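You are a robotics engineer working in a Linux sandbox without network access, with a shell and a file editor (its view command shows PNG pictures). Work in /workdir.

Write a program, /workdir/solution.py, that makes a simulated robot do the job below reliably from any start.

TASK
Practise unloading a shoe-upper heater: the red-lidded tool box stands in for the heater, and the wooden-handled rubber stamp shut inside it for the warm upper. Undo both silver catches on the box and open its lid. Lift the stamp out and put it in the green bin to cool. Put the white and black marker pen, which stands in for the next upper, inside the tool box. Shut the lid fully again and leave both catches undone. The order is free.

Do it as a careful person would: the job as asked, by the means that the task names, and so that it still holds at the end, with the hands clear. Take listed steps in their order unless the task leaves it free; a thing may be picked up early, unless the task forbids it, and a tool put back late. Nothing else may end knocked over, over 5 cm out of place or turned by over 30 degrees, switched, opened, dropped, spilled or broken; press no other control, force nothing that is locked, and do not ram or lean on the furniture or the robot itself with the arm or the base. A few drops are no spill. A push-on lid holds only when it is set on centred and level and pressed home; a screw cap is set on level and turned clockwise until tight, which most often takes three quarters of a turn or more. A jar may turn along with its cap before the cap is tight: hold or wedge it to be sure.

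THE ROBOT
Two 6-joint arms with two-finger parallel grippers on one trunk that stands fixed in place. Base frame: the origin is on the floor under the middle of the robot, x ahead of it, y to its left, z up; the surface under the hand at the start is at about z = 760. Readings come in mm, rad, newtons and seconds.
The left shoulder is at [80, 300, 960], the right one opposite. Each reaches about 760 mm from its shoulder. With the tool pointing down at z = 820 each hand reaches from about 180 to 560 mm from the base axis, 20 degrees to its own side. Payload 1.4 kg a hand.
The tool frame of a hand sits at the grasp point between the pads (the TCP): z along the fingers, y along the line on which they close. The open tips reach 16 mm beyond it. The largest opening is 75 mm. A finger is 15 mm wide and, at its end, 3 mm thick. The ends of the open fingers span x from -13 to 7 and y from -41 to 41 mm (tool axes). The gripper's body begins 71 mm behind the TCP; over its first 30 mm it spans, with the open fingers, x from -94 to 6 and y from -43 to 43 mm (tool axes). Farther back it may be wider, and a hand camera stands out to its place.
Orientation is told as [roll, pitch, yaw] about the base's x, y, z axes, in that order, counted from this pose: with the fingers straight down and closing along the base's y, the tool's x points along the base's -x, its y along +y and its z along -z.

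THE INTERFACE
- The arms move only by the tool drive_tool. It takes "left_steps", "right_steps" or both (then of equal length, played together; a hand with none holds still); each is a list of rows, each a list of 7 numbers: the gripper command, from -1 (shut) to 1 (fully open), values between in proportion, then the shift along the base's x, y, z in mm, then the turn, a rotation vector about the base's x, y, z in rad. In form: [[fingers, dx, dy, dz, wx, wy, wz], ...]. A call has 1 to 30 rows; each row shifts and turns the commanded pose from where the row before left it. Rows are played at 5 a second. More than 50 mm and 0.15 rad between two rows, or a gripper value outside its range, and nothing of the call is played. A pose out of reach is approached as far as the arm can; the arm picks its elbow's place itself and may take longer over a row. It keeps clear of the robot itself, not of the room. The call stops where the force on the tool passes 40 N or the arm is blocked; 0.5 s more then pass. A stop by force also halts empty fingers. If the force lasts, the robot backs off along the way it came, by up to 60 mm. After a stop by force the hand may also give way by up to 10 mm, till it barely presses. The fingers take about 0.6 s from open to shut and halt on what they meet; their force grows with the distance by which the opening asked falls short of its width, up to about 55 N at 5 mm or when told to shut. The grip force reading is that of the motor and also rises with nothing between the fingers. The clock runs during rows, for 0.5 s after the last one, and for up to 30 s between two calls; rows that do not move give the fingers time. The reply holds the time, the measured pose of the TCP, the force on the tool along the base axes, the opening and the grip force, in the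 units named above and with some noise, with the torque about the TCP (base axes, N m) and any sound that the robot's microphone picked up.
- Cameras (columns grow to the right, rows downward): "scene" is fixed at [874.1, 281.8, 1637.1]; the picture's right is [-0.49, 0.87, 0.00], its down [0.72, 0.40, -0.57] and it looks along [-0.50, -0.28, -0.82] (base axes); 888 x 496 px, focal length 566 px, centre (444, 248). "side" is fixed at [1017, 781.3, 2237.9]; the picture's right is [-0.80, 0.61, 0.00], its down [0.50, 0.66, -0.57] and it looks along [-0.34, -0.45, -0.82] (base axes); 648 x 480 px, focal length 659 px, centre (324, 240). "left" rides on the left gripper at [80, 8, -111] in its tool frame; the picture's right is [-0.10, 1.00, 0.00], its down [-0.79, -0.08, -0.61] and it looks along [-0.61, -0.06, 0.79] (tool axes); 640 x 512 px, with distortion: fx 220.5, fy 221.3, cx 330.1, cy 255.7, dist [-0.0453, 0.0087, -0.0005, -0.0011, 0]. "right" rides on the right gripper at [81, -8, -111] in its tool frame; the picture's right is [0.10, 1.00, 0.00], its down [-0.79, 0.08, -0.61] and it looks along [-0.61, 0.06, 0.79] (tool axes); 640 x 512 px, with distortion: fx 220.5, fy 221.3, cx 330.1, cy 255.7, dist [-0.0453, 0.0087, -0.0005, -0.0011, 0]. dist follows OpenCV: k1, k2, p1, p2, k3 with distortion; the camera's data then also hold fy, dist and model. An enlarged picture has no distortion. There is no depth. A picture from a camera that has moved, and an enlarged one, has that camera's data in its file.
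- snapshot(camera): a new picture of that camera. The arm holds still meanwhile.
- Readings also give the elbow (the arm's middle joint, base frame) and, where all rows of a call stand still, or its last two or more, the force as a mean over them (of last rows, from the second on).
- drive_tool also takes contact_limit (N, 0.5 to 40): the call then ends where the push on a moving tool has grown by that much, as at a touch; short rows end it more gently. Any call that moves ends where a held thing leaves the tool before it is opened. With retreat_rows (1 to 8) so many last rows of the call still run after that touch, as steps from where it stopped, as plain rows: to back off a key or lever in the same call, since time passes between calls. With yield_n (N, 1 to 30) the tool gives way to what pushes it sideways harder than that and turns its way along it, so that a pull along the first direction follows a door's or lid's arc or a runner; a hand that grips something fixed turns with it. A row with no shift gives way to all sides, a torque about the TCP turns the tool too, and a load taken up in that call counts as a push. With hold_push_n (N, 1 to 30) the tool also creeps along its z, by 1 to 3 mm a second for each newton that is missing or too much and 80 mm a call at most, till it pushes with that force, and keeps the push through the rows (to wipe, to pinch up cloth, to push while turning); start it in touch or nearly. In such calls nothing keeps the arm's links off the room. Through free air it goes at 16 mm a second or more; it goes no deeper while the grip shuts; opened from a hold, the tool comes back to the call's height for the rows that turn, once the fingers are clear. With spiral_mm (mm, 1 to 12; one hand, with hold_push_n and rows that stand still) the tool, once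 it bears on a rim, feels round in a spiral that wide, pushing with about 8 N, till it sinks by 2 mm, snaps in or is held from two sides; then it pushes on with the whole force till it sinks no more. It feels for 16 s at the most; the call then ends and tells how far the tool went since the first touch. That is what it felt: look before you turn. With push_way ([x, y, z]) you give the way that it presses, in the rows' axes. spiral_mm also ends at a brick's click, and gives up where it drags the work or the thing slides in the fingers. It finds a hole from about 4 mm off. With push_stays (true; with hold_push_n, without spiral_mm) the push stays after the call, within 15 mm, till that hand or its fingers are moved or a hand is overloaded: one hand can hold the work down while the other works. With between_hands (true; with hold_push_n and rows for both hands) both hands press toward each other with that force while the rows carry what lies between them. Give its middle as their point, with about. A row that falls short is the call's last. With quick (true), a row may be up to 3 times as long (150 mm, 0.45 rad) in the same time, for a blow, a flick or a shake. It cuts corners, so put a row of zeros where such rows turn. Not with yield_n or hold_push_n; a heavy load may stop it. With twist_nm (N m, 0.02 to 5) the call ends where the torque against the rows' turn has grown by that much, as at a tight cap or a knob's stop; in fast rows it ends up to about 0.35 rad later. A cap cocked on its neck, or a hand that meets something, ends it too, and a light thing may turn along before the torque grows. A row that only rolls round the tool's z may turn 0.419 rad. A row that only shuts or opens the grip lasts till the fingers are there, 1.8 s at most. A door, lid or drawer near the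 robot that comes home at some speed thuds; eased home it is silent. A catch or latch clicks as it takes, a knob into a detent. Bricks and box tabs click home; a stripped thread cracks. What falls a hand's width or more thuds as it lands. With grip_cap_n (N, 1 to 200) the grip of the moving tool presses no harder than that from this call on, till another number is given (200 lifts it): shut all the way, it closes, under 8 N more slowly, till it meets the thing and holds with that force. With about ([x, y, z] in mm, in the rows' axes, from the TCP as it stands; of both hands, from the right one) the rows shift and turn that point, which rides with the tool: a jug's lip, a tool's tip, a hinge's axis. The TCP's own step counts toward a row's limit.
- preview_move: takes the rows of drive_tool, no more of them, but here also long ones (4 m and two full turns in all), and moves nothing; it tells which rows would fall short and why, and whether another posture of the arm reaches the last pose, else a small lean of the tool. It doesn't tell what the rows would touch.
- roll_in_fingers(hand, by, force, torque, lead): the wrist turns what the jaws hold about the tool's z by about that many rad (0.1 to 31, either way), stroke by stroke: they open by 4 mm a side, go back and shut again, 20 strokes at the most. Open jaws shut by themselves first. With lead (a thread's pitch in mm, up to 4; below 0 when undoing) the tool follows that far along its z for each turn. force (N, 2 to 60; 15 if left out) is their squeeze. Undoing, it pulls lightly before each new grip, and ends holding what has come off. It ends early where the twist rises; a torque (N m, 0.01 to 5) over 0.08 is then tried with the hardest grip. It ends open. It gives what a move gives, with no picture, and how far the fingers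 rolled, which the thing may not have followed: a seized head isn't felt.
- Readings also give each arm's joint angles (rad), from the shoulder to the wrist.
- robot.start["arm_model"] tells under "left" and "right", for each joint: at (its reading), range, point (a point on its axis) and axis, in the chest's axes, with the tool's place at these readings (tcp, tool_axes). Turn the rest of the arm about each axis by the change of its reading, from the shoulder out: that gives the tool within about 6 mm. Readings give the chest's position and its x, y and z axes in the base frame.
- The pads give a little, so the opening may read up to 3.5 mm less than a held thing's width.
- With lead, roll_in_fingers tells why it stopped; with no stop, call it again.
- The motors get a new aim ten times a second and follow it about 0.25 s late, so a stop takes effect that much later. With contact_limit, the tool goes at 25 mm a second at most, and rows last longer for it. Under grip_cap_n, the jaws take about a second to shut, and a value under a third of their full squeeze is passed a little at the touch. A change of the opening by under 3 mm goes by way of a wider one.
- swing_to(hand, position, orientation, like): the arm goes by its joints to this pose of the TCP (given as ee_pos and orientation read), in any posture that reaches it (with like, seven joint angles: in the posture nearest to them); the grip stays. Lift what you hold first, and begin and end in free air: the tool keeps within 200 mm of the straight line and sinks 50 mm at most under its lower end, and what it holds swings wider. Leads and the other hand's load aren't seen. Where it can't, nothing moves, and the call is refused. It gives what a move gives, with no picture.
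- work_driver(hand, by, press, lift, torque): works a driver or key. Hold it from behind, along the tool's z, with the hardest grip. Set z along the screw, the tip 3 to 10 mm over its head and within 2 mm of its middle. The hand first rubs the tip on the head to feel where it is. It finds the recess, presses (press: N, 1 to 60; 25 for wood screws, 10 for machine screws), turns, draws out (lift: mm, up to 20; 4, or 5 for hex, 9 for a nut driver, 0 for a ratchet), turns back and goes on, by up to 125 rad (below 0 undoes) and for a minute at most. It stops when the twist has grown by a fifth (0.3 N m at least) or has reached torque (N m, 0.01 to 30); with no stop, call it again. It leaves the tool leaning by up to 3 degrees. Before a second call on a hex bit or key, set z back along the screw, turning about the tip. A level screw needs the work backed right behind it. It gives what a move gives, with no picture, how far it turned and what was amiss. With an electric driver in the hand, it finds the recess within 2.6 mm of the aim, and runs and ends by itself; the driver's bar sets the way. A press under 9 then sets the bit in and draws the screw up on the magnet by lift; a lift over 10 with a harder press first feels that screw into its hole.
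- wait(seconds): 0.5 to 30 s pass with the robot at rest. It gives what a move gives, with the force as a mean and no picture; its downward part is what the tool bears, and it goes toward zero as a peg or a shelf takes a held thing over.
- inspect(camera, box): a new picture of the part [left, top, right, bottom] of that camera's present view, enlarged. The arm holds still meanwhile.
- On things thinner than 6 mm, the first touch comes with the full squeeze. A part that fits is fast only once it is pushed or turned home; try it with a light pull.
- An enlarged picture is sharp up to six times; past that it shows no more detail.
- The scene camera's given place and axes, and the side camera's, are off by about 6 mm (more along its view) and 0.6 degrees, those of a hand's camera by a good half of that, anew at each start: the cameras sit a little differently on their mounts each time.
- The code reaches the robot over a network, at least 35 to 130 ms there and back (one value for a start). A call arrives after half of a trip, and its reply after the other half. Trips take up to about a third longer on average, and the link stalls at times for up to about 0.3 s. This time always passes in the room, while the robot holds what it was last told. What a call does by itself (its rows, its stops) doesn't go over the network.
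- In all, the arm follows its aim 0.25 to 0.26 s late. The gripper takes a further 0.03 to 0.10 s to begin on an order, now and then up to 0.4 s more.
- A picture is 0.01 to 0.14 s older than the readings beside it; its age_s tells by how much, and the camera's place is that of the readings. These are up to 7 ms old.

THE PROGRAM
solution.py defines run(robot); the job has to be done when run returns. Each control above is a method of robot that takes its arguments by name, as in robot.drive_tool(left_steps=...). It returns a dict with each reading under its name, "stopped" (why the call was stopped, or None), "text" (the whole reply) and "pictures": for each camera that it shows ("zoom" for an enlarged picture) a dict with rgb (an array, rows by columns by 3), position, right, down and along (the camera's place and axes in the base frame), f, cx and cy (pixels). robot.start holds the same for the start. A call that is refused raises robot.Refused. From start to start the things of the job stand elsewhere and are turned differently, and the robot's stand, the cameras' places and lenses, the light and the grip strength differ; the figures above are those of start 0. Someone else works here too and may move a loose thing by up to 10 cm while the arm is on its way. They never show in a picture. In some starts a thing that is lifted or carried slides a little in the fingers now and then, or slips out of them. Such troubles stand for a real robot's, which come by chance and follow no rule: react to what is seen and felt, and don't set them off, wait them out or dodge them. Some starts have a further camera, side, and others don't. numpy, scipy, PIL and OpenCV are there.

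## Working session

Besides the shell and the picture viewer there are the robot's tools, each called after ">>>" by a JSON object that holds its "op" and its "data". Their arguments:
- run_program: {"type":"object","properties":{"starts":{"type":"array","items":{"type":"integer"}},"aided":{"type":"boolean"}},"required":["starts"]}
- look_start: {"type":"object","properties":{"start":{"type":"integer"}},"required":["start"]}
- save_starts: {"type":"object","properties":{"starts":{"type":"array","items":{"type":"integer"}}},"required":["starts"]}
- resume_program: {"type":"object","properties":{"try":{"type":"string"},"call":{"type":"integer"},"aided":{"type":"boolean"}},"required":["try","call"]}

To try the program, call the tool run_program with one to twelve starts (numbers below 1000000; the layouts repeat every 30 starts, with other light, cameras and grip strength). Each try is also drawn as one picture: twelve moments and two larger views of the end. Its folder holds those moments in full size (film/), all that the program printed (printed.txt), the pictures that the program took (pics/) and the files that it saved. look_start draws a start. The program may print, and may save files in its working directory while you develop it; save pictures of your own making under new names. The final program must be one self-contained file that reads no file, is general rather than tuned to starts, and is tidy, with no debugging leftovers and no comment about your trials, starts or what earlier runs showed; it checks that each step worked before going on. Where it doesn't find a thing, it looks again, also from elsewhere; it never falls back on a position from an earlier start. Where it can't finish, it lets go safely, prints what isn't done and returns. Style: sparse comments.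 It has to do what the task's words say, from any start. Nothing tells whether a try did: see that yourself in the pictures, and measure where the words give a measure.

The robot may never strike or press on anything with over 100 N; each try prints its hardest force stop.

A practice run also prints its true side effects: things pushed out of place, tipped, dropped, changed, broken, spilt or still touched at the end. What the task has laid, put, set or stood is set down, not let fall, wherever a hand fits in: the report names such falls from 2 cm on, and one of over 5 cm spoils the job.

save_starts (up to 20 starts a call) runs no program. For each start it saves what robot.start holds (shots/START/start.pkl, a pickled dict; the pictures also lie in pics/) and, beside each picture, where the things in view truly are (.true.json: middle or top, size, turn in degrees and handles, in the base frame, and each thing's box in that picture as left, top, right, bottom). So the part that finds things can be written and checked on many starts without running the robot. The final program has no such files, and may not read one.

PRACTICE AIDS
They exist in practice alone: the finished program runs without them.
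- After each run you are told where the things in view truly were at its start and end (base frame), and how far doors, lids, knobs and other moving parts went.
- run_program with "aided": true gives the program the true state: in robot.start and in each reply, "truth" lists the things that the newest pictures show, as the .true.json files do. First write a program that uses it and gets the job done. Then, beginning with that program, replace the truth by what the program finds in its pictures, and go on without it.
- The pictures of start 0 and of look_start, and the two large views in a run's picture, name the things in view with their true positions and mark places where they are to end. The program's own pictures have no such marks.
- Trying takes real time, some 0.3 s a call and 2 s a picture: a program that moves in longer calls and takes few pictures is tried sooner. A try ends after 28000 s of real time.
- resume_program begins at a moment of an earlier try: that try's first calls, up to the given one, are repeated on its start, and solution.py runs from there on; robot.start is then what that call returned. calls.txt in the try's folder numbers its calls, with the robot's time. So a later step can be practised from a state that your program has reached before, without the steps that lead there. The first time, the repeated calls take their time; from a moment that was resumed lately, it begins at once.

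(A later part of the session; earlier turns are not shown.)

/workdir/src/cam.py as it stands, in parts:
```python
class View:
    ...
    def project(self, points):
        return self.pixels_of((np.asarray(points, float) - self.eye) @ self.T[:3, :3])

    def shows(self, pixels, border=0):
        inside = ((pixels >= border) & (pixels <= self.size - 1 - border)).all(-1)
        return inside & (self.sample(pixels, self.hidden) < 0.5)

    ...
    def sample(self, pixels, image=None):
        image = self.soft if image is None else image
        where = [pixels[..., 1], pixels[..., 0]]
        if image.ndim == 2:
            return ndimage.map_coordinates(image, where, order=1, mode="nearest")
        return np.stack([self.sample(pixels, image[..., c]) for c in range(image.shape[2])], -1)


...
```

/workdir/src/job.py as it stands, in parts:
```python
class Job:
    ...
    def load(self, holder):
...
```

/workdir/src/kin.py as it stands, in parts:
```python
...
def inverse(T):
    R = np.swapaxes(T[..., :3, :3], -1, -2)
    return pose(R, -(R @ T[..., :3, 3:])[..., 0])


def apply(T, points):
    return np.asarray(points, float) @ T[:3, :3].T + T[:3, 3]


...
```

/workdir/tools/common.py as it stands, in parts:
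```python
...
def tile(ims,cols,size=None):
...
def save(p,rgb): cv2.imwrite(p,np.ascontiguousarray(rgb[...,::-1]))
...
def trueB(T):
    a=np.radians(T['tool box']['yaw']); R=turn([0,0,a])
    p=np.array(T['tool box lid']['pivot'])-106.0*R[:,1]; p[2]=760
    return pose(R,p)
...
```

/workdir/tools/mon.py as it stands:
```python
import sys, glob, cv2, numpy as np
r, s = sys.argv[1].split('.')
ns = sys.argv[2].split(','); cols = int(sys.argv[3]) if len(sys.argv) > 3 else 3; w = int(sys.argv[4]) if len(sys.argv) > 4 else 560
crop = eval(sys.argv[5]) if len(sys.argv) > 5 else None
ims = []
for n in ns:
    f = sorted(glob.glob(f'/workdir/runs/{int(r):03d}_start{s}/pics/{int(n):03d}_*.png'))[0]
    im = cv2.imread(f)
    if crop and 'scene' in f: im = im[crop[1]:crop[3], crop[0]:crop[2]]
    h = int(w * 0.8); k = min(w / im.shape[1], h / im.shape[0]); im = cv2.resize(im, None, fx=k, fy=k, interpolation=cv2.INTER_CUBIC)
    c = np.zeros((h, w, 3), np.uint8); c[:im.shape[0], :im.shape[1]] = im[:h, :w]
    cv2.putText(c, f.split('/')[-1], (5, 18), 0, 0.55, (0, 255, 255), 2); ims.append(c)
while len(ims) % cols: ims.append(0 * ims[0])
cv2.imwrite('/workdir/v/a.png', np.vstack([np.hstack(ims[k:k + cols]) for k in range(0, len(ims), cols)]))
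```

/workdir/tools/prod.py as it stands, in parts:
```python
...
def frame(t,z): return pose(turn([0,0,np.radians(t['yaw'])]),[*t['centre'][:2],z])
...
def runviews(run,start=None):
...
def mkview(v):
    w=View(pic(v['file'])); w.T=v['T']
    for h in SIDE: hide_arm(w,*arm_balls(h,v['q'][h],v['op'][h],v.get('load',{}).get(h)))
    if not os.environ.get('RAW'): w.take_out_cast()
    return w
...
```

View /workdir/v/a.png

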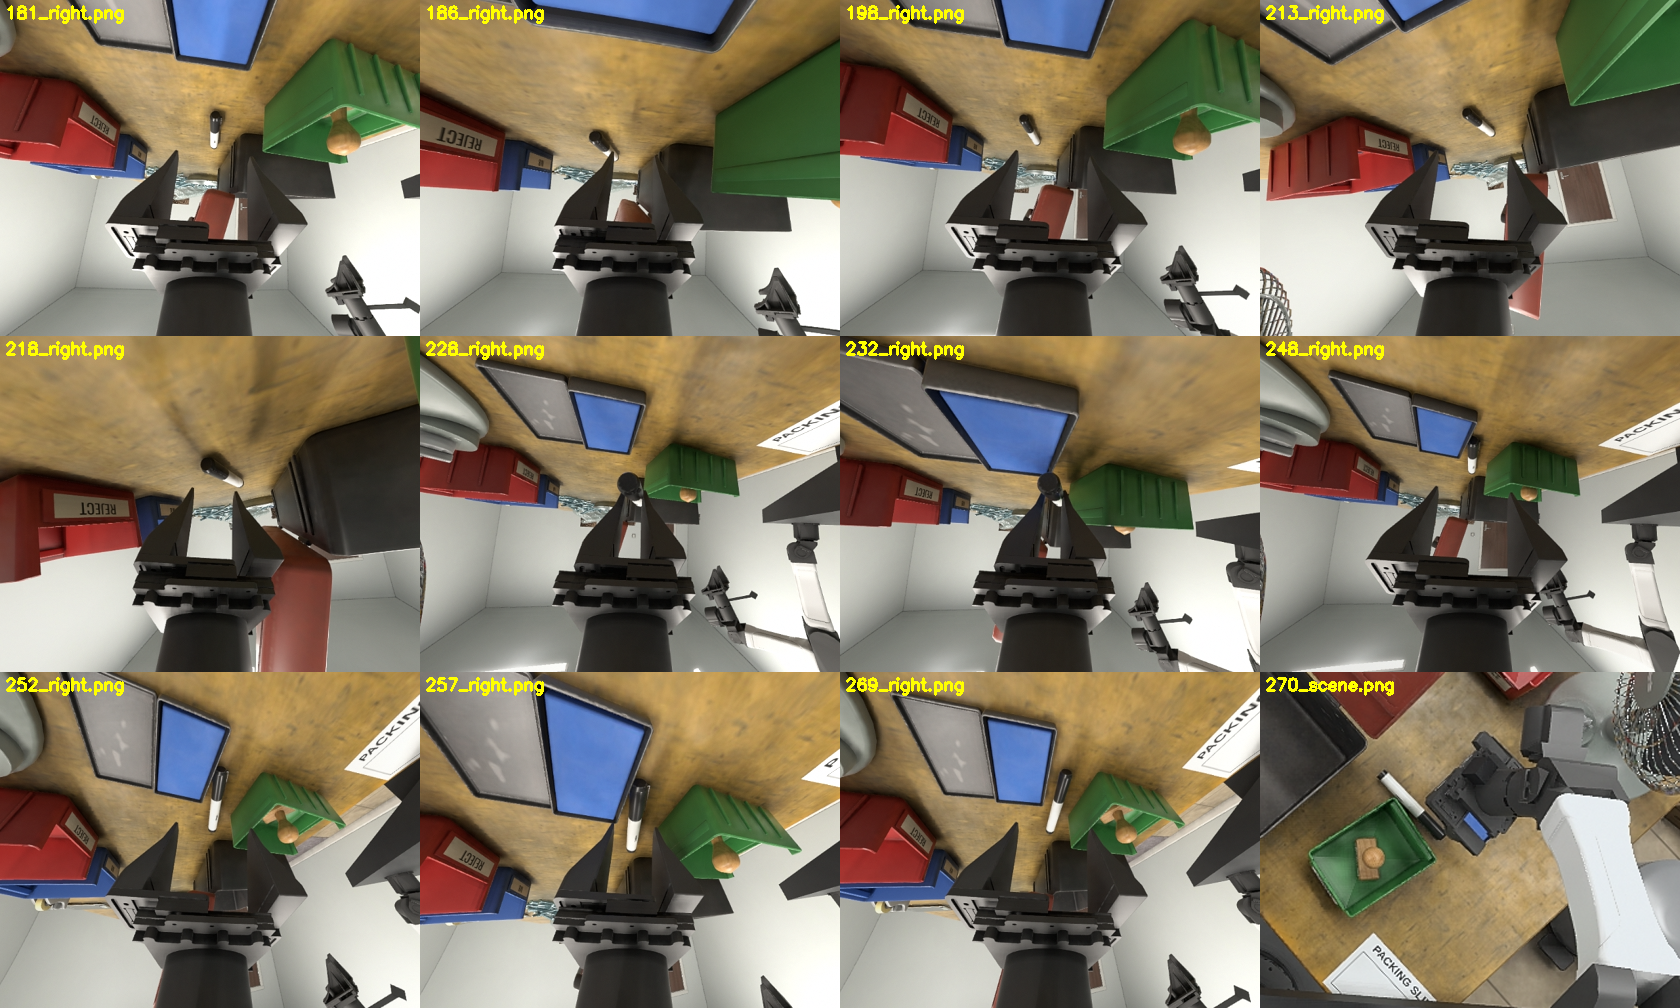

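```bash
cd /workdir; ./mk.sh; python3 - <<'E'
import json, glob
for s in range(0,30):
    fs = glob.glob(f'shots/{s}/pics/*scene*.true.json') + glob.glob(f'shots/{s}/*scene*.true.json')
    if not fs: print(s, 'none'); continue
    d = json.load(open(fs[0])); d = d if isinstance(d, list) else d.get('things', d)
    if s == 0: print([t['name'] for t in d])
    for t in d:
        if t['name'] == 'ink pad' and s < 4: print(s, t)
E
cat src/cam.py; sed -n 1,60p src/boxmodel.py; cat tools/ev2.py
```

```text
['left tool box catch', 'right tool box catch', 'tool box lid', 'rubber stamp', 'counting bin', 'marker pen', 'tool box', 'ink pad', 'battery fan speed dial', 'paper packing slip', 'battery fan', 'battery fan vanes', 'reject bin', 'rusty small nut', 'small washer', 'small washer']
0 {'name': 'ink pad', 'centre': [438.0, -368.0, 768.0], 'size': [110.0, 144.0, 16.0], 'yaw': -135.0, 'tilt': 0, 'foot_top_z': [760.0, 776.0], 'box': [228, 184, 308, 241]}
1 {'name': 'ink pad', 'centre': [438.0, -368.0, 768.0], 'size': [110.0, 144.0, 16.0], 'yaw': -135.0, 'tilt': 0, 'foot_top_z': [760.0, 776.0], 'box': [221, 179, 303, 239]}
2 {'name': 'ink pad', 'centre': [403.0, -332.0, 768.0], 'size': [110.0, 144.0, 16.0], 'yaw': -135.0, 'tilt': 0, 'foot_top_z': [760.0, 776.0], 'box': [244, 133, 323, 203]}
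3 {'name': 'ink pad', 'centre': [438.0, -368.0, 768.0], 'size': [110.0, 144.0, 16.0], 'yaw': -135.0, 'tilt': 0, 'foot_top_z': [760.0, 776.0], 'box': [342, 142, 400, 181]}
class View:
    """A picture with its lens and the camera's pose T."""

    def __init__(self, picture):
        self.rgb = np.ascontiguousarray(np.asarray(picture["rgb"])[..., :3])
        self.soft = cv2.GaussianBlur(np.float32(self.rgb), (0, 0), 0.8)
        self.hidden = np.zeros(self.rgb.shape[:2], np.float32)
        self.size = np.array(self.rgb.shape[1::-1])
        self.focal = np.array([picture["f"], picture.get("fy", picture["f"])], float)
        self.centre = np.array([picture["cx"], picture["cy"]], float) - 0.5
        self.dist = np.array(picture.get("dist", np.zeros(5)), float)
        R = np.stack([picture[k] for k in ("right", "down", "along")], 1)
        self.T = pose(turn(turn_of(R)), picture["position"])

    @property
    def eye(self):
        return self.T[:3, 3]

    def pixels_of(self, local):
        depth = np.maximum(local[..., 2], 1e-3)
        x, y = local[..., 0] / depth, local[..., 1] / depth
        shrink = np.minimum(1, 3.0 / np.maximum(np.hypot(x, y), 1e-9))
        x, y = x * shrink, y * shrink
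        k1, k2, p1, p2 = self.dist[:4]
        rr = x * x + y * y
        gain = 1 + k1 * rr + k2 * rr * rr
        bent = np.stack([x * gain + 2 * p1 * x * y + p2 * (rr + 2 * x * x),
                         y * gain + 2 * p2 * x * y + p1 * (rr + 2 * y * y)], -1)
        return bent * self.focal + self.centre

    def project(self, points):
        return self.pixels_of((np.asarray(points, float) - self.eye) @ self.T[:3, :3])

    def shows(self, pixels, border=0):
        inside = ((pixels >= border) & (pixels <= self.size - 1 - border)).all(-1)
        return inside & (self.sample(pixels, self.hidden) < 0.5)

    def take_out_cast(self):
        """Balances the colours by the robot's arms, which are grey."""
        arms = self.soft[self.hidden > 0] + 2
        if len(arms) > 2000:
            gain = np.clip([1.01, 1.0, 1.025] / np.median(arms / arms[:, 1:2], 0), 0.75, 1.33)
            self.soft = np.float32(np.minimum(self.soft * gain, 255 * gain.min()))

    def sample(self, pixels, image=None):
        image = self.soft if image is None else image
        where = [pixels[..., 1], pixels[..., 0]]
        if image.ndim == 2:
            return ndimage.map_coordinates(image, where, order=1, mode="nearest")
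        return np.stack([self.sample(pixels, image[..., c]) for c in range(image.shape[2])], -1)


def ramp(x, low, high):
    return np.clip((x - low) / (high - low), 0, 1)


def redness(rgb):
    r, g, b = np.moveaxis(rgb, -1, 0)
    return ramp((r - g - 0.7 * np.maximum(g - b, 0)) / (r + 12), 0.10, 0.22)


def woodness(rgb):
    r, g, b = np.moveaxis(rgb, -1, 0)
    return ramp((np.minimum(r, g) - b) / (r + 12), 0.06, 0.2) * (1 - redness(rgb)) * (1 - greenness(rgb))


def greenness(rgb):
    r, g, b = np.moveaxis(rgb, -1, 0)
    return ramp((g - np.maximum(r, b)) / (g + 12), 0.10, 0.2)


def darkness(rgb):
    top = rgb.max(-1)
    return ramp(top, 125, 85) * ramp((top - rgb.min(-1)) / (top + 12), 0.36, 0.22)
# The tool box's frame: on the bench under its middle, x to its right, y to its hinge.
TABLE_Z = 760.0
BOX_HALF = np.array([200.0, 104.0])
RIM_Z, LID_TOP = 123.3, 180.0
HINGE = np.array([0.0, 106.0, 124.0])
LID_OPEN = np.radians(105)
HANDLE = np.array([0.0, 0.0, 193.0])
CATCH_X = (-112.0, 112.0)
LID_EDGE, BODY_EDGE, PAD_EDGE, HAND_EDGE = range(4)
EDGE_WEIGHT = np.array([1.0, 0.4, 1.0, 1.0])


def lid_pose(angle):
    R = turn([-angle, 0, 0])
    return pose(R, HINGE - R @ HINGE)


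def rounded_outline(half, radius, counts, z):
    arcs = []
    for k, corner in enumerate([(1, 1), (-1, 1), (-1, -1), (1, -1)]):
        a = (k + np.linspace(0, 1, 6)) * np.pi / 2
        arcs.append(np.c_[np.cos(a), np.sin(a)] * radius + (np.asarray(half) - radius) * corner)
    ring = np.vstack([np.vstack([arcs[k], np.linspace(arcs[k][-1], arcs[(k + 1) % 4][0], counts[k % 2])[1:-1]])
                      for k in range(4)])
    return np.c_[ring, np.full(len(ring), z)]


def shell(profile):
    return np.array([rounded_outline(BOX_HALF - inset, max(15.4 - inset, 2), (40, 20), z) for inset, z in profile])


LID_SHELL = shell([(2.3 * t, RIM_Z + t * (LID_TOP - 14 - RIM_Z)) for t in np.arange(6) / 6]
                  + [(16.3 - 14 * np.cos(a), LID_TOP - 14 + 14 * np.sin(a)) for a in np.linspace(0, np.pi / 2, 6)])
BODY_SHELL = shell([(8.1 * (1 - t), RIM_Z * t - 1) for t in np.linspace(0, 1, 13)])
LID_PADS = [rounded_outline([41.1, 65.5], 8, (7, 11), 178.9) + [x, 0, 0] for x in (-139.8, 139.8)]


def outline_of(mesh, eye, underside):
    """Segments along which the visible side of a shell ends."""
    ahead = np.roll(mesh, -1, 1)
    normal = np.cross(ahead[:-1] - mesh[:-1], mesh[1:] - mesh[:-1])
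    seen = (normal * (eye - mesh[:-1])).sum(-1) > 0
    n = mesh.shape[1]
    capped = np.vstack([np.full(n, underside and eye[2] < mesh[0, 0, 2]), seen, np.full(n, eye[2] > mesh[-1, 0, 2])])
    i, j = np.nonzero(capped[1:] != capped[:-1])
    flip = capped[i + 1, j][:, None]
    a, b = np.where(flip, mesh[i, j], ahead[i, j]), np.where(flip, ahead[i, j], mesh[i, j])
    i, j = np.nonzero(seen != np.roll(seen, 1, 1))
    flip = seen[i, j][:, None]
    return (np.vstack([a, np.where(flip, mesh[i + 1, j], mesh[i, j])]),
            np.vstack([b, np.where(flip, mesh[i, j], mesh[i + 1, j])]))


def crosses(eye, points, low, high, beyond=1.0):
    """Whether the lines of sight to points pass through an upright block."""
    way = points - eye
    way = np.where(np.abs(way) < 1e-6, 1e-6, way)
    t0, t1 = (np.asarray(low) - eye) / way, (np.asarray(high) - eye) / way
    enter, leave = np.minimum(t0, t1).max(-1), np.maximum(t0, t1).min(-1)
    return (enter < leave) & (leave > 0) & (enter < beyond)
import prod
from ev import *
# ev2.py runs shape reach : candidates of find on hand+scene pairs
C=[]
def nt(*a,cand=None,**k):
    if cand: C.append(cand)
prod.note=nt
sh=eval(sys.argv[2]); reach=float(sys.argv[3]); rows=[]; ims=[]; prev=None; miss=0
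for v in cases(allruns(*eval(sys.argv[1]+','))):
    if prev is not None and prev['camera'] in SIDE and v['camera']=='scene' and v['n']==prev['n']+1 and all(l is None for l in v['load'].values()):
        t={**v['true'],**prev['true']}.get(sh); ws=[mkview(prev),mkview(v)]; bl=v['blocks' if sh is BIN else 'blocks2']; C.clear()
        if t is not None or reach>300:
            f=find(sh,ws,bl,apply(v['box'],[150,30,0]) if reach>300 else t[:3,3],reach); hit=False
            for T,m,s in C:
                ok=t is not None and np.linalg.norm((T-t)[:3,3])<14; hit|=ok
                rows.append((ok,m,s))
                if (ok and (m<.66) and s>.2) or (not ok and m>.52 and s>.17):
                    ims.append((m if ok else 1.18-m,np.vstack([show(Patch(sh,w,T[:3,3],bl),w,T,f"{v['run']} {v['n']} {ok} {m:.2f} {s:.2f}") for w in ws])))
            if t is not None and not hit: print('no candidate',v['run'],v['n'],[round(float(Patch(sh,w,t[:3,3],bl).shown[sum(Patch(sh,w,t[:3,3],bl).masks(t))>0].mean()),1) for w in ws],end='; ')
    prev=v
R=np.array(rows); 
print('\ntrue',np.sort(R[(R[:,0]>0)&(R[:,2]>.2),1])[:12],(R[:,0]>0).sum()); print('false',np.sort(R[(R[:,0]==0)&(R[:,2]>.2),1])[::-1][:12])
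if ims: save('/workdir/v/a.png',tile([i[1] for i in sorted(ims,key=lambda i:i[0])[:8]],4))
```

>>> {"op": "run_program", "data": {"starts": [1020], "aided": true}}

```text
start 1020: the program ran to its end; ended at 494 s after 304 calls; force stops 1, the hardest at 40 N; side effects: none; picture: runs/045_start1020/film.png
truly, at the start (base frame, mm): left tool box catch middle [574.0, 220.0, 880.0], turned to 0.1 degrees (shut 0.0, open 80.0); right tool box catch middle [416.0, 62.0, 880.0], turned to 0.1 degrees (shut 0.0, open 80.0); tool box lid middle [575.0, 62.0, 927.0], turned to -0.0 degrees (shut 0.0, open 105.0); counting bin middle [359.0, -173.0, 795.0], turned -143.0 degrees; marker pen middle [551.0, -180.0, 769.0], turned -131.0 degrees; tool box middle [575.0, 62.0, 821.0], turned -135.0 degrees; ink pad middle [438.0, -368.0, 768.0], turned -135.0 degrees; battery fan speed dial middle [582.0, -469.0, 807.0], turned to 0.0 degrees (shut 0.0, open 120.0); paper packing slip middle [161.0, -210.0, 760.0], its own corners [[173.0, -120.0, 761.0], [72.0, -228.0, 760.0], [148.0, -300.0, 760.0], [249.0, -192.0, 761.0]], 100% lying open; battery fan middle [576.0, -539.0, 959.0], turned 175.0 degrees; battery fan vanes middle [579.0, -497.0, 1025.0], turned to 0.0 degrees (shut 0.0, open 180.0); reject bin middle [732.0, -414.0, 805.0], turned -135.0 degrees; rusty small nut middle [728.0, -438.0, 769.0], turned -90.0 degrees; rusty lock nut middle [746.0, -400.0, 770.0], turned -115.0 degrees; small washer middle [778.0, -273.0, 765.0], turned -106.0 degrees; small washer middle [788.0, -302.0, 765.0], turned -113.0 degrees
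truly, at the end (base frame, mm): left tool box catch middle [567.0, 228.0, 854.0], turned to 80.0 degrees (shut 0.0, open 80.0); right tool box catch middle [408.0, 70.0, 854.0], turned to 80.0 degrees (shut 0.0, open 80.0); tool box lid middle [576.0, 60.0, 927.0], turned to -0.0 degrees (shut 0.0, open 105.0); rubber stamp middle [358.0, -179.0, 803.0], turned -175.0 degrees; counting bin middle [359.0, -173.0, 795.0], turned -143.0 degrees; tool box middle [576.0, 61.0, 821.0], turned -135.0 degrees; battery fan vanes middle [579.0, -497.0, 1025.0], turned to 0.0 degrees (shut 0.0, open 180.0); ink pad middle [438.0, -368.0, 768.0], turned -135.0 degrees; battery fan middle [576.0, -539.0, 959.0], turned 175.0 degrees; battery fan speed dial middle [582.0, -469.0, 807.0], turned to 0.0 degrees (shut 0.0, open 120.0); paper packing slip middle [161.0, -210.0, 760.0], its own corners [[173.0, -120.0, 761.0], [72.0, -228.0, 760.0], [148.0, -300.0, 760.0], [249.0, -192.0, 761.0]], 100% lying open
truly, parts that move: left tool box catch turns from 0 (shut) to 80 (open) degrees: 0.1 at the start, 0 to 80 on the way, 80 at the end; right tool box catch turns from 0 (shut) to 80 (open) degrees: 0.1 at the start, -0 to 80 on the way, 80 at the end; tool box lid turns from 0 (shut) to 105 (open) degrees: -0 at the start, -0 to 105 on the way, -0 at the end; battery fan speed dial turns from 0 (shut) to 120 (open) degrees: 0 at the start, 0 to 0 on the way, 0 at the end; battery fan vanes turns from 0 (shut) to 180 (open) degrees: 0 at the start, 0 to 0 on the way, 0 at the end
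A step failed: stopped in row 9 (right hand): the held thing left the tool; the commanded pose is now the measured one.
A step failed: stopped in row 10 (right hand): the held thing left the tool; the commanded pose is now the measured one.
```

```bash
cd /workdir; ./nn 45.1020 | cut -c1-190 | sed -n 1,400p | grep -v "^[0-9]* @" | awk '$1>20 && $1<45 || $1>160' | head -90; cat tools/ev.py; cat tools/prod.py
```

```text
26 green bin [353.1 -170.3 795] match 0.96 share 0.96 [12587]
26 survey green bin [316.6 10.3 35] up 1.0 err [-5.9 2.7 0] yaw -0
26 marker pen [548 -177 769] match 0.78 share 0.63 [1323]
26 survey marker pen [183.7 153.1 9] up 1.0 err [-3 3 0] yaw -1
26 == checkpoint
26 == checkpoint
26 == checkpoint
31 come_to_box 3 True
31 catch 112.0 2.7 box [568.9 61] -134.9 true [576 60] -135.0 [0.1, 0.1, -0.0] 3.33
41 stopped stopped in row 1 (left hand): the force on the tool passed its limit at 40 N (the readings are from after the stop); the commanded pose is now the measured one
42 snap 8 [115.3 -155.8 112.8]
163 green bin [350.5 -172.1 795] match 0.90 share 0.60 [3802]
163 green bin [349 -170.8 795] match 0.90 share 0.59 [3927]
163 green bin [349.7 -171.9 795] match 0.90 share 0.64 [4055]
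163 again green bin [320.2 5.4 35] up 1.0 err [-9.3 1.1 0] yaw 1
163 marker pen [566 -154.5 769] match 0.57 share 0.16 [260]
163 marker pen [565.7 -155.3 769] match 0.57 share 0.14 [241]
163 again marker pen False
163 grasp right 34951 [-29.7 0 40.4] z [-7.1 -0.3 -7.1] y [0.4 -10 0]
165 down [0.3 -0.1 -0.1]
166 gripped 18.7 [1 -0.5 -0.1]
167 stopped stopped in row 9 (right hand): the held thing left the tool; the commanded pose is now the measured one
168 TROUBLE stopped in row 9 (right hand): the held thing left the tool; the commanded pose is now the measured one
168 == checkpoint
173 marker pen [532.1 -192.2 769] match 0.82 share 0.71 [896]
173 seek marker pen [205.7 148.8 9] up 1.0 err [-2.9 2.8 -1] yaw 1
173 == checkpoint
173 grasp right 6923 [-32.2 0 37.6] z [-6.4 -0.1 -7.7] y [0.2 -10 0]
177 green bin [350.9 -172.7 795] match 0.87 share 0.61 [3515]
177 green bin [351.4 -173.2 795] match 0.87 share 0.61 [3631]
177 green bin [350.6 -173.1 795] match 0.87 share 0.64 [3914]
177 again green bin [320.4 6.9 35] up 1.0 err [-8.4 -0.1 0] yaw 1
177 marker pen [536.1 -189.2 769] match 0.80 share 0.60 [697]
177 marker pen [535.8 -189.2 769] match 0.81 share 0.61 [671]
177 again marker pen [201 149.3 9] up 1.0 err [0.8 5.8 -1] yaw 1
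177 grasp right 6923 [-32.2 0 37.6] z [-6.4 -0.1 -7.7] y [0.2 -10 0]
182 green bin [350.4 -173 795] match 0.90 share 0.59 [3747]
182 green bin [349.8 -172.9 795] match 0.90 share 0.58 [3886]
182 green bin [350.2 -173.5 795] match 0.90 share 0.57 [4049]
182 green bin [350.1 -173.6 795] match 0.91 share 0.64 [4202]
182 again green bin [321.2 6.9 35] up 1.0 err [-8.9 -0.6 0] yaw 1
182 marker pen [544.4 -178.2 769] match 0.74 share 0.43 [471]
182 marker pen [542.7 -180.3 769] match 0.75 share 0.42 [417]
182 again marker pen [189.9 148 9] up 1.0 err [7.7 14.7 -1] yaw 0
182 grasp right 34769 [-32.2 0 37.6] z [-6.4 -0 -7.7] y [0 -10 0]
186 down [0.3 -0.2 -0.6]
187 gripped 16.7 [0.3 -0.2 -0.9]
188 stopped stopped in row 10 (right hand): the held thing left the tool; the commanded pose is now the measured one
189 TROUBLE stopped in row 10 (right hand): the held thing left the tool; the commanded pose is now the measured one
189 == checkpoint
194 marker pen [504.8 -220.7 769] match 0.65 share 0.70 [574]
194 marker pen [552.2 -444.8 769] match 0.42 share 0.37 [-34]
194 seek marker pen [245.5 149.7 9] up 1.0 err [-3.2 2.3 -1] yaw -1
194 == checkpoint
194 grasp right 31493 [-19.1 0 21.2] z [-5 -0 -8.7] y [0 -10 0]
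198 green bin [352.2 -173.7 795] match 0.84 share 0.86 [4676]
198 green bin [351.5 -173.7 795] match 0.84 share 0.86 [4840]
198 again green bin [320.5 8 35] up 1.0 err [-7.5 -0.7 0] yaw 1
198 marker pen [509.7 -215.8 769] match 0.78 share 0.83 [678]
198 marker pen [509.7 -215.8 769] match 0.77 share 0.82 [663]
198 again marker pen [238.5 149.7 9] up 1.0 err [1.7 7.2 -1] yaw 2
198 grasp right 31493 [-19.1 0 21.2] z [-5 -0.2 -8.7] y [0.4 -10 0]
203 green bin [349.8 -172.9 795] match 0.91 share 0.84 [4492]
203 green bin [350.8 -173.7 795] match 0.91 share 0.84 [5008]
203 again green bin [321 7.5 35] up 1.0 err [-8.2 -0.7 0] yaw -0
203 marker pen [509.5 -213.7 769] match 0.78 share 0.68 [633]
203 marker pen [509.7 -213.1 769] match 0.77 share 0.68 [615]
203 again marker pen [236.7 147.8 9] up 1.0 err [1.7 9.9 -1] yaw -0
203 grasp right 31493 [-19.1 0 21.2] z [-5 -0.1 -8.7] y [0.2 -10 0]
206 down [0.3 0.6 -0.1]
207 gripped 16.1 [-0.6 0.3 -1.1]
208 == checkpoint
208 handover [(-24), (10), (90), (180), (20.0)] [(130), (-20), (190), (320), (0), (-40)]
220 taken 15.8 15.5 [-0.3 -0.3 -4.3] [-0.2 -0.7 2.7]
224 == checkpoint
224 place [50 -0 20] z [1.5 1.9 -9.7] y [-1.3 9.8 1.7]
229 green bin [351.4 -170.5 795] match 0.81 share 0.26 [1162]
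229 green bin [352.4 -170.6 795] match 0.81 share 0.26 [1170]
229 again green bin [317.7 6.4 35] up 1.0 err [-6.6 2.4 0] yaw -0
229 place [50 -0 20] z [1.5 1.9 -9.7] y [-1.3 9.8 1.7]
233 green bin [351 -172 795] match 0.82 share 0.26 [1233]
233 green bin [350.8 -170.6 795] match 0.82 share 0.26 [1234]
233 again green bin [318.9 5.2 35] up 1.0 err [-8.2 2.4 0] yaw 1
233 place [50 -0 20] z [1.5 1.9 -9.7] y [-1.3 9.8 1.7]
238 settle 4 1.7
240 set down [-0.3 0.8 0.9] [1.5 1.7 10.4]
248 green bin [352.8 -170.6 795] match 0.80 share 0.26 [1142]
248 green bin [351.5 -170.6 795] match 0.81 share 0.26 [1145]
248 again green bin [318.4 5.6 35] up 1.0 err [-7.5 2.4 0] yaw 1
248 marker pen [549.6 28.3 773] match 0.81 share 0.64 [961]
from prod import *
TN = {PEN: 'marker pen', STAMP: 'rubber stamp', BIN: 'counting bin'}
def cases(runs):
    for run in runs:
        T={}
        for v in runviews(run):
            now={t['name']:t for t in v['call'].get('truth',[])}; T.update(now)
            if 'tool box' not in T or 'counting bin' not in T: continue
            C=v['box']@inverse(trueB(T)); v['true']={}
            for sh,n in TN.items():
                if n in now: v['true'][sh]=C@frame(now[n],now[n]['centre'][2])
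            b=C@frame(T['counting bin'],795)
            v['blocks']=box_blocks(v['box'],v['lid'])+TRUNK; v['blocks2']=v['blocks']+tub(shifted(b,-UP*35),BIN_HALF,4,FLOOR,BIN_HEIGHT)
            v['run']=run; yield v
def allruns(*ns): return [f"{n}.{d.split('start')[-1]}" for n in ns for d in sorted(glob.glob(f'/workdir/runs/{n:03d}_*'))]
def show(p,w,T,label):
    u,v=np.meshgrid(*[np.arange(p.size)-p.size//2]*2)
    rays=unit(np.stack([u,v,np.full(u.shape,p.focal)],-1))@p.into[:3,:3]
    im=np.uint8(w.sample(w.project(w.eye+rays*100))).copy()
    e=np.zeros_like(im); e[...,0]=(p.evidence[0]+1)*127*p.shown; e[...,1]=(p.evidence[-1]+1)*127*p.shown; e[...,2]=~p.shown*120
    for m in p.masks(T): cv2.drawContours(e,cv2.findContours(m,cv2.RETR_LIST,cv2.CHAIN_APPROX_NONE)[0],-1,(255,255,255),1)
    im=np.hstack([im,e]); cv2.putText(im,label,(2,12),0,0.42,(0,255,255),1); return im
if __name__=='__main__':
    out=[]
    for v in cases(allruns(*eval(sys.argv[1]+','))):
        if PEN not in v['true'] or v['true'][PEN][2,3]>776 or any(l is not None for l in v['load'].values()): continue
        w=mkview(v); T=v['true'][PEN]; p=Patch(PEN,w,T[:3,3],v['blocks2'])
        fl=(T[2,3]>771)*4*UP; f=lambda q:p.score(shifted(resting(q,PEN.rests[0]),fl))
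        a=np.arctan2(T[1,0],T[0,0])
        _,q=max((climb(f,np.r_[T[:2,3],a+k],(4,2,.7),70) for k in (0,np.pi)),key=lambda x:x[0])
        T2=shifted(resting(q,PEN.rests[0]),fl); r,s,wh=p.tally(T2).T
        m=(r+.03*wh)/(s+.06*wh)
        if p.shown[sum(p.masks(T))>0].mean()>.5: out.append((m.min(),v['camera'],m,show(p,w,T2,f"{v['run']} {v['n']} {v['camera']} {m.round(2)} d{300/p.weight:.0f}")))
    for c in ('right','left','scene','side'):
        o=[x[2] for x in out if x[1]==c]
        if o: print(c,len(o),np.percentile(o,[0,10,50],axis=0).T)
    out=sorted([o for o in out if o[1] in sys.argv[2]],key=lambda x:x[0])
    save('/workdir/v/a.png',tile([o[3] for o in out[:20]],4))
from common import *
import os
def note(*a,level=1,**k): 
    if VERB[0]>=level and a: print(*a)
VERB=[0]
for m in ['cam','boxmodel','coll','belief','rig','plan','things','grasps','scene','lid','carry','job']:
    if os.path.exists(f'/workdir/src/{m}.py'): exec(compile(open(f'/workdir/src/{m}.py').read(),f'/workdir/src/{m}.py','exec'))
def calib(s):
    B,log=pickle.load(open(f'/workdir/runs/008_start{s}/log.pkl','rb'))
    return B@pose(p=[0,-3.5,0]),log
def Q(r,h): return np.delete(r[h+'_joint angles'],2)
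class Fake:
    def __init__(s,d): s.start=dict(d)
def fakejob(s):
    d,T=load(s); B=trueB(T); f=Fake(d)
    for h in SIDE: f.start[h+'_joint angles']=np.insert(REST,2,0)
    j=Scene(f); j.belief.reset('box',[*B[:2,3],np.arctan2(B[1,0],B[0,0])],[1,1,.01]); j.home=j.box; return j,d,T,B
def frame(t,z): return pose(turn([0,0,np.radians(t['yaw'])]),[*t['centre'][:2],z])
def fakescene(s):
    j,d,T,B=fakejob(s)
    j.where[PEN]=frame(T['marker pen'],769); j.where[BIN]=frame(T['counting bin'],795); j.where[STAMP]=B@pose(p=[50,0,43])
    j.bench_views=[View(d['pictures'][c]) for c in j.rig.fixed_cameras]
    return j
def off(*a): return ''
def truth(*a): return ''
def runviews(run,start=None):
    d=rundir(run)
    L=pickle.load(open(d+'/log.pkl','rb'))
    fs=sorted(f for f in glob.glob(d+'/pics/*.png') if not f.split('/')[-1].startswith('000'))
    snaps=[i for i,c in enumerate(L['calls']) if c[0] in('snapshot','inspect')]
    n0=min([int(os.path.basename(f)[:-5]) for f in glob.glob(d+'/[0-9]*.ckpt')]+[10**6])%10**6
    fs=fs[-len(snaps):]; out=[]
    for v in L['views']:
        k=[j for j,i in enumerate(snaps) if i<=v['n']-n0 and L['calls'][i][1]['camera']==v['camera']]
        f=fs[k[-1]] if k else d+f"/pics/000_{v['camera']}.png"
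        out.append(dict(v,file=f,call=L['calls'][snaps[k[-1]] if k else 0][2],now=[c[2] for c in L['calls'][:v['n']-n0+1] if 'left_opening' in c[2]][-1]))
    return out
def mkview(v):
    w=View(pic(v['file'])); w.T=v['T']
    for h in SIDE: hide_arm(w,*arm_balls(h,v['q'][h],v['op'][h],v.get('load',{}).get(h)))
    if not os.environ.get('RAW'): w.take_out_cast()
    return w
def draw(im,w,shape,T,col):
    m=np.zeros(im.shape[:2],np.uint8)
    for pieces in shape.parts.values():
        m[:]=0
        for p in pieces: cv2.fillConvexPoly(m,cv2.convexHull(np.int32(w.project(apply(T,p))+.5)),1)
        cv2.drawContours(im,cv2.findContours(m,cv2.RETR_LIST,cv2.CHAIN_APPROX_NONE)[0],-1,col,1)
```

```bash
cd /workdir; python3 tools/mon.py 44.1020 182,187,199,181,186,198 3 600 "(500,150,700,310)"; ls runs/044_start1020/film; cat runs/044_start1020/pics/186_right.json; echo; cat runs/044_start1020/pics/181_right.json; echo;  cut -c1-150 runs/044_start1020/calls.txt | sed -n 130,152p
```

```text
00_0s.png
01_37s.png
02_78s.png
03_145s.png
04_211s.png
05_284s.png
06_358s.png
07_399s.png
08_457s.png
09_524s.png
10_600s.png
11_628s.png
{"position": [424.5, -331.9, 832.7], "right": [-0.7846, 0.6106, -0.1078], "down": [-0.0223, 0.146, 0.989], "along": [0.6197, 0.7783, -0.1009], "f": 220.5, "cx": 330.1, "cy": 255.7, "fy": 221.3, "dist": [-0.0453, 0.0087, -0.0005, -0.0011, 0], "model": "radial", "age_s": 0.05}
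{"position": [381.1, -381.4, 901.9], "right": [-0.7875, 0.6073, -0.1052], "down": [0.0376, 0.2177, 0.9753], "along": [0.6152, 0.764, -0.1943], "f": 220.5, "cx": 330.1, "cy": 255.7, "fy": 221.3, "dist": [-0.0453, 0.0087, -0.0005, -0.0011, 0], "model": "radial", "age_s": 0.049}
130 193.3 s drive_tool
131 195.6 s drive_tool
132 198.2 s drive_tool
133 203.3 s drive_tool
134 204.7 s wait
135 204.7 s snapshot
136 205.8 s snapshot
137 208.6 s drive_tool
138 209.9 s wait
139 210.0 s snapshot
140 211.1 s snapshot
141 212.5 s drive_tool
142 213.3 s drive_tool
143 214.1 s drive_tool
144 216.2 s drive_tool
145 217.0 s drive_tool
146 218.2 s drive_tool
147 218.9 s drive_tool
148 220.5 s drive_tool
149 223.3 s drive_tool
150 224.6 s drive_tool
151 226.0 s wait
152 226.0 s snapshot
```

View /workdir/v/a.png

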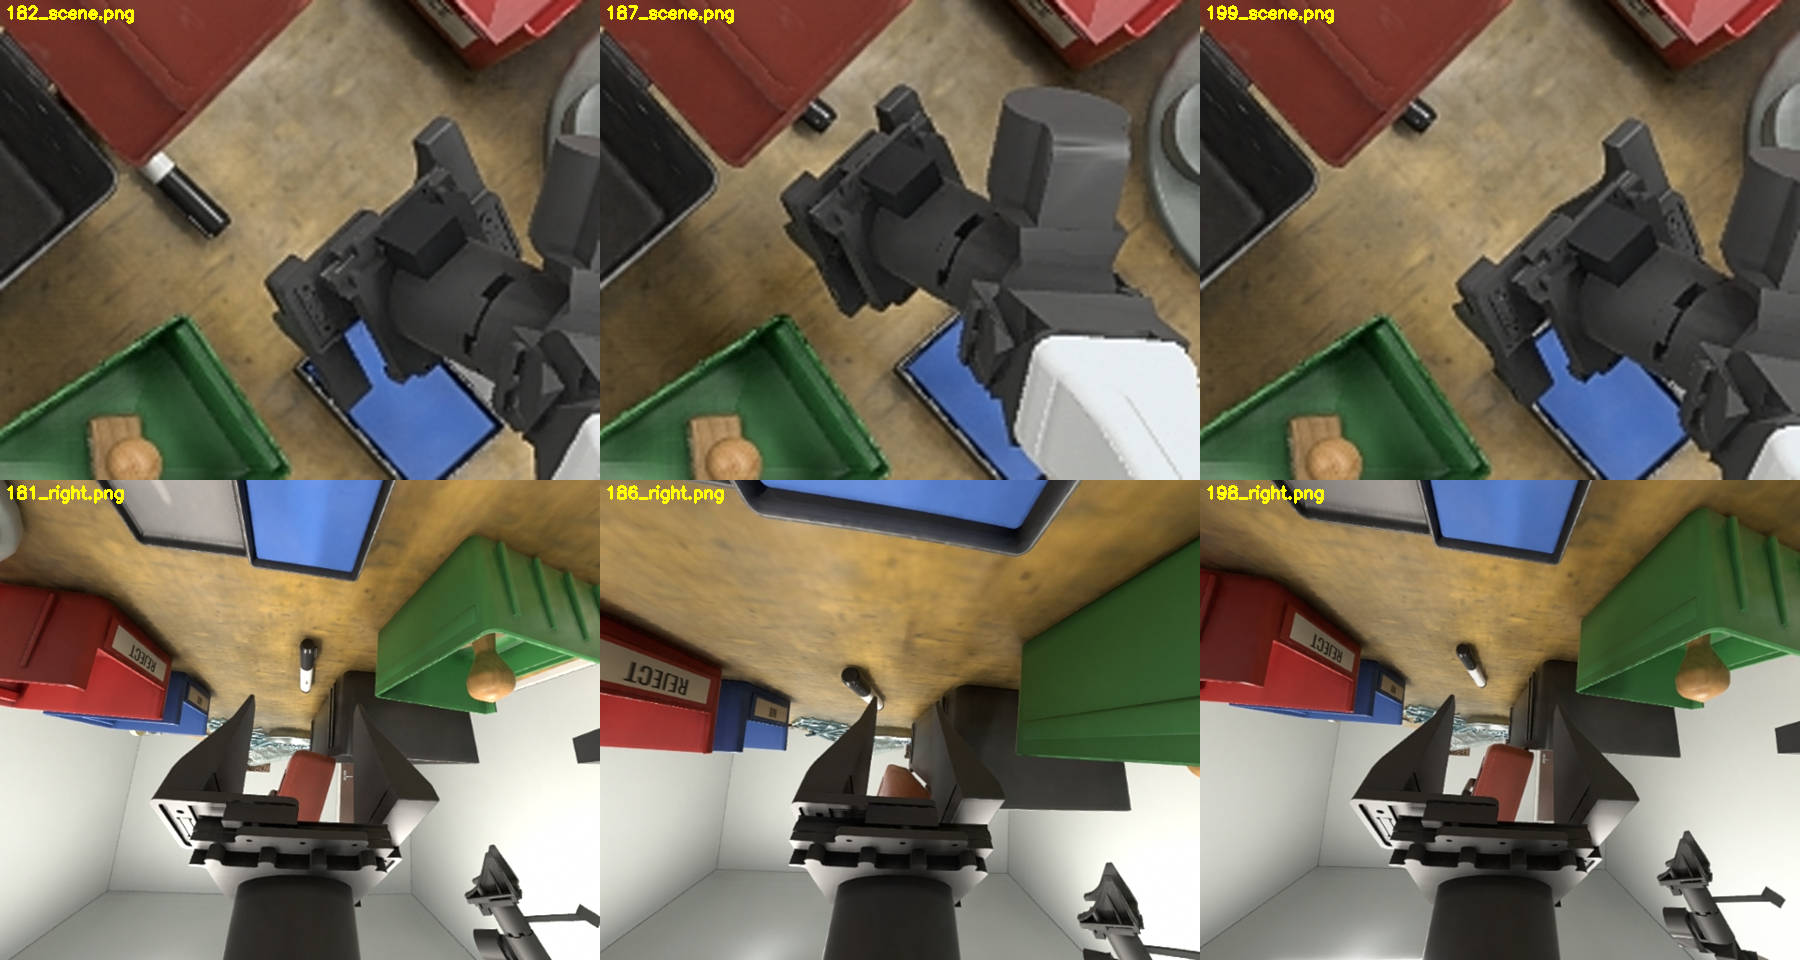

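```bash
cd /workdir/tools; cat > pad.py <<'E'
from ev import *
ims=[]
for run in ['45.1020','43.61','43.62']:
    T={}; k=0
    for v in runviews(run):
        now={t['name']:t for t in v['call'].get('truth',[])}; T.update(now)
        if 'ink pad' not in now or 'tool box' not in T or v['n']<8: continue
        C=v['box']@inverse(trueB(T)); P=C@frame(now['ink pad'],768)
        if k==0: print(run, now['ink pad'], apply(inverse(v['box']),P[:3,3]))
        w=mkview(v)
        x,y=np.meshgrid(np.arange(-100,100,.7),np.arange(-110,110,.7))
        px=w.project(apply(P,np.stack([x,y,0*x+2],-1)))
        if w.shows(px).mean()<.7: continue
        im=np.uint8(w.sample(px)).copy()
        for g in range(-100,101,20):
            for h in range(-100,101,20): cv2.circle(im,(int((g+100)/.7),int((h+110)/.7)),1+(g==0 and h==0),(255,0,0),-1)
        cv2.putText(im,f"{run} {v['n']} {v['camera']}",(2,12),0,0.42,(0,255,255),1); ims.append(im); k+=1
        if k==4: break
save('/workdir/v/a.png',tile(ims,6))
E
python3 pad.py; cat t13.py; python3 - <<'E'
from prod import *
for s in range(30):
    d,T=load(s); B=trueB(T)
    if 'ink pad' in T: print(s, apply(inverse(B),T['ink pad']['centre'])[:2].round(), T['ink pad']['yaw']-T['tool box']['yaw'], end='; ')
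E
```

```text
45.1020 {'name': 'ink pad', 'centre': [438.0, -368.0, 768.0], 'size': [110.0, 144.0, 16.0], 'yaw': -135.0, 'tilt': 0, 'foot_top_z': [760.0, 776.0]} [400.22 204.99   8.  ]
45.1020 {'name': 'ink pad', 'centre': [438.0, -368.0, 768.0], 'size': [110.0, 144.0, 16.0], 'yaw': -135.0, 'tilt': 0, 'foot_top_z': [760.0, 776.0]} [400.22 204.99   8.  ]
43.61 {'name': 'ink pad', 'centre': [438.0, -368.0, 768.0], 'size': [110.0, 144.0, 16.0], 'yaw': -135.0, 'tilt': 0, 'foot_top_z': [760.0, 776.0]} [400.22 204.99   8.  ]
43.61 {'name': 'ink pad', 'centre': [438.0, -368.0, 768.0], 'size': [110.0, 144.0, 16.0], 'yaw': -135.0, 'tilt': 0, 'foot_top_z': [760.0, 776.0]} [400.22 204.99   8.  ]
43.62 {'name': 'ink pad', 'centre': [403.0, -332.0, 768.0], 'size': [110.0, 144.0, 16.0], 'yaw': -135.0, 'tilt': 0, 'foot_top_z': [760.0, 776.0]} [400.22 204.99   8.  ]
43.62 {'name': 'ink pad', 'centre': [403.0, -332.0, 768.0], 'size': [110.0, 144.0, 16.0], 'yaw': -135.0, 'tilt': 0, 'foot_top_z': [760.0, 776.0]} [400.22 204.99   8.  ]
from prod import *
for s in (4,27):
  for root in (10,0,-10,-20):
    j=fakescene(s)
    for h in SIDE: j.belief.x[j.belief.part[h,'root']]=[root,0,0]
    c0=min(o[0].min() for o in grasp_options(j,PEN,0))
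    B=j.home@pose(p=[-88,-10,0]); j.belief.x[:2]=B[:2,3]
    print(s,root,j.where[PEN][:3,3],round(c0,1),round(min(o[0].min() for o in grasp_options(j,PEN,0)),1))
0 [400. 205.] 0.0; 1 [400. 205.] 0.0; 2 [400. 205.] 0.0; 3 [400. 205.] 0.0; 5 [400. 205.] 0.0; 6 [400. 205.] 0.0; 7 [400. 205.] 0.0; 8 [400. 205.] 0.0; 9 [400. 205.] 0.0; 10 [400. 205.] 0.0; 11 [400. 205.] 0.0; 12 [400. 205.] 0.0; 13 [400. 205.] 0.0; 14 [400. 205.] 0.0; 15 [400. 205.] 0.0; 16 [400. 205.] 0.0; 17 [400. 204.] 0.0; 18 [400. 205.] 0.0; 19 [400. 205.] 0.0; 20 [400. 205.] 0.0; 21 [400. 205.] 0.0; 22 [400. 205.] 0.0; 23 [400. 205.] 0.0; 24 [400. 204.] 0.0; 25 [400. 205.] 0.0; 26 [400. 205.] 0.0; 27 [400. 205.] 0.0; 28 [400. 204.] 0.0; 29 [400. 205.] 0.0; 
```

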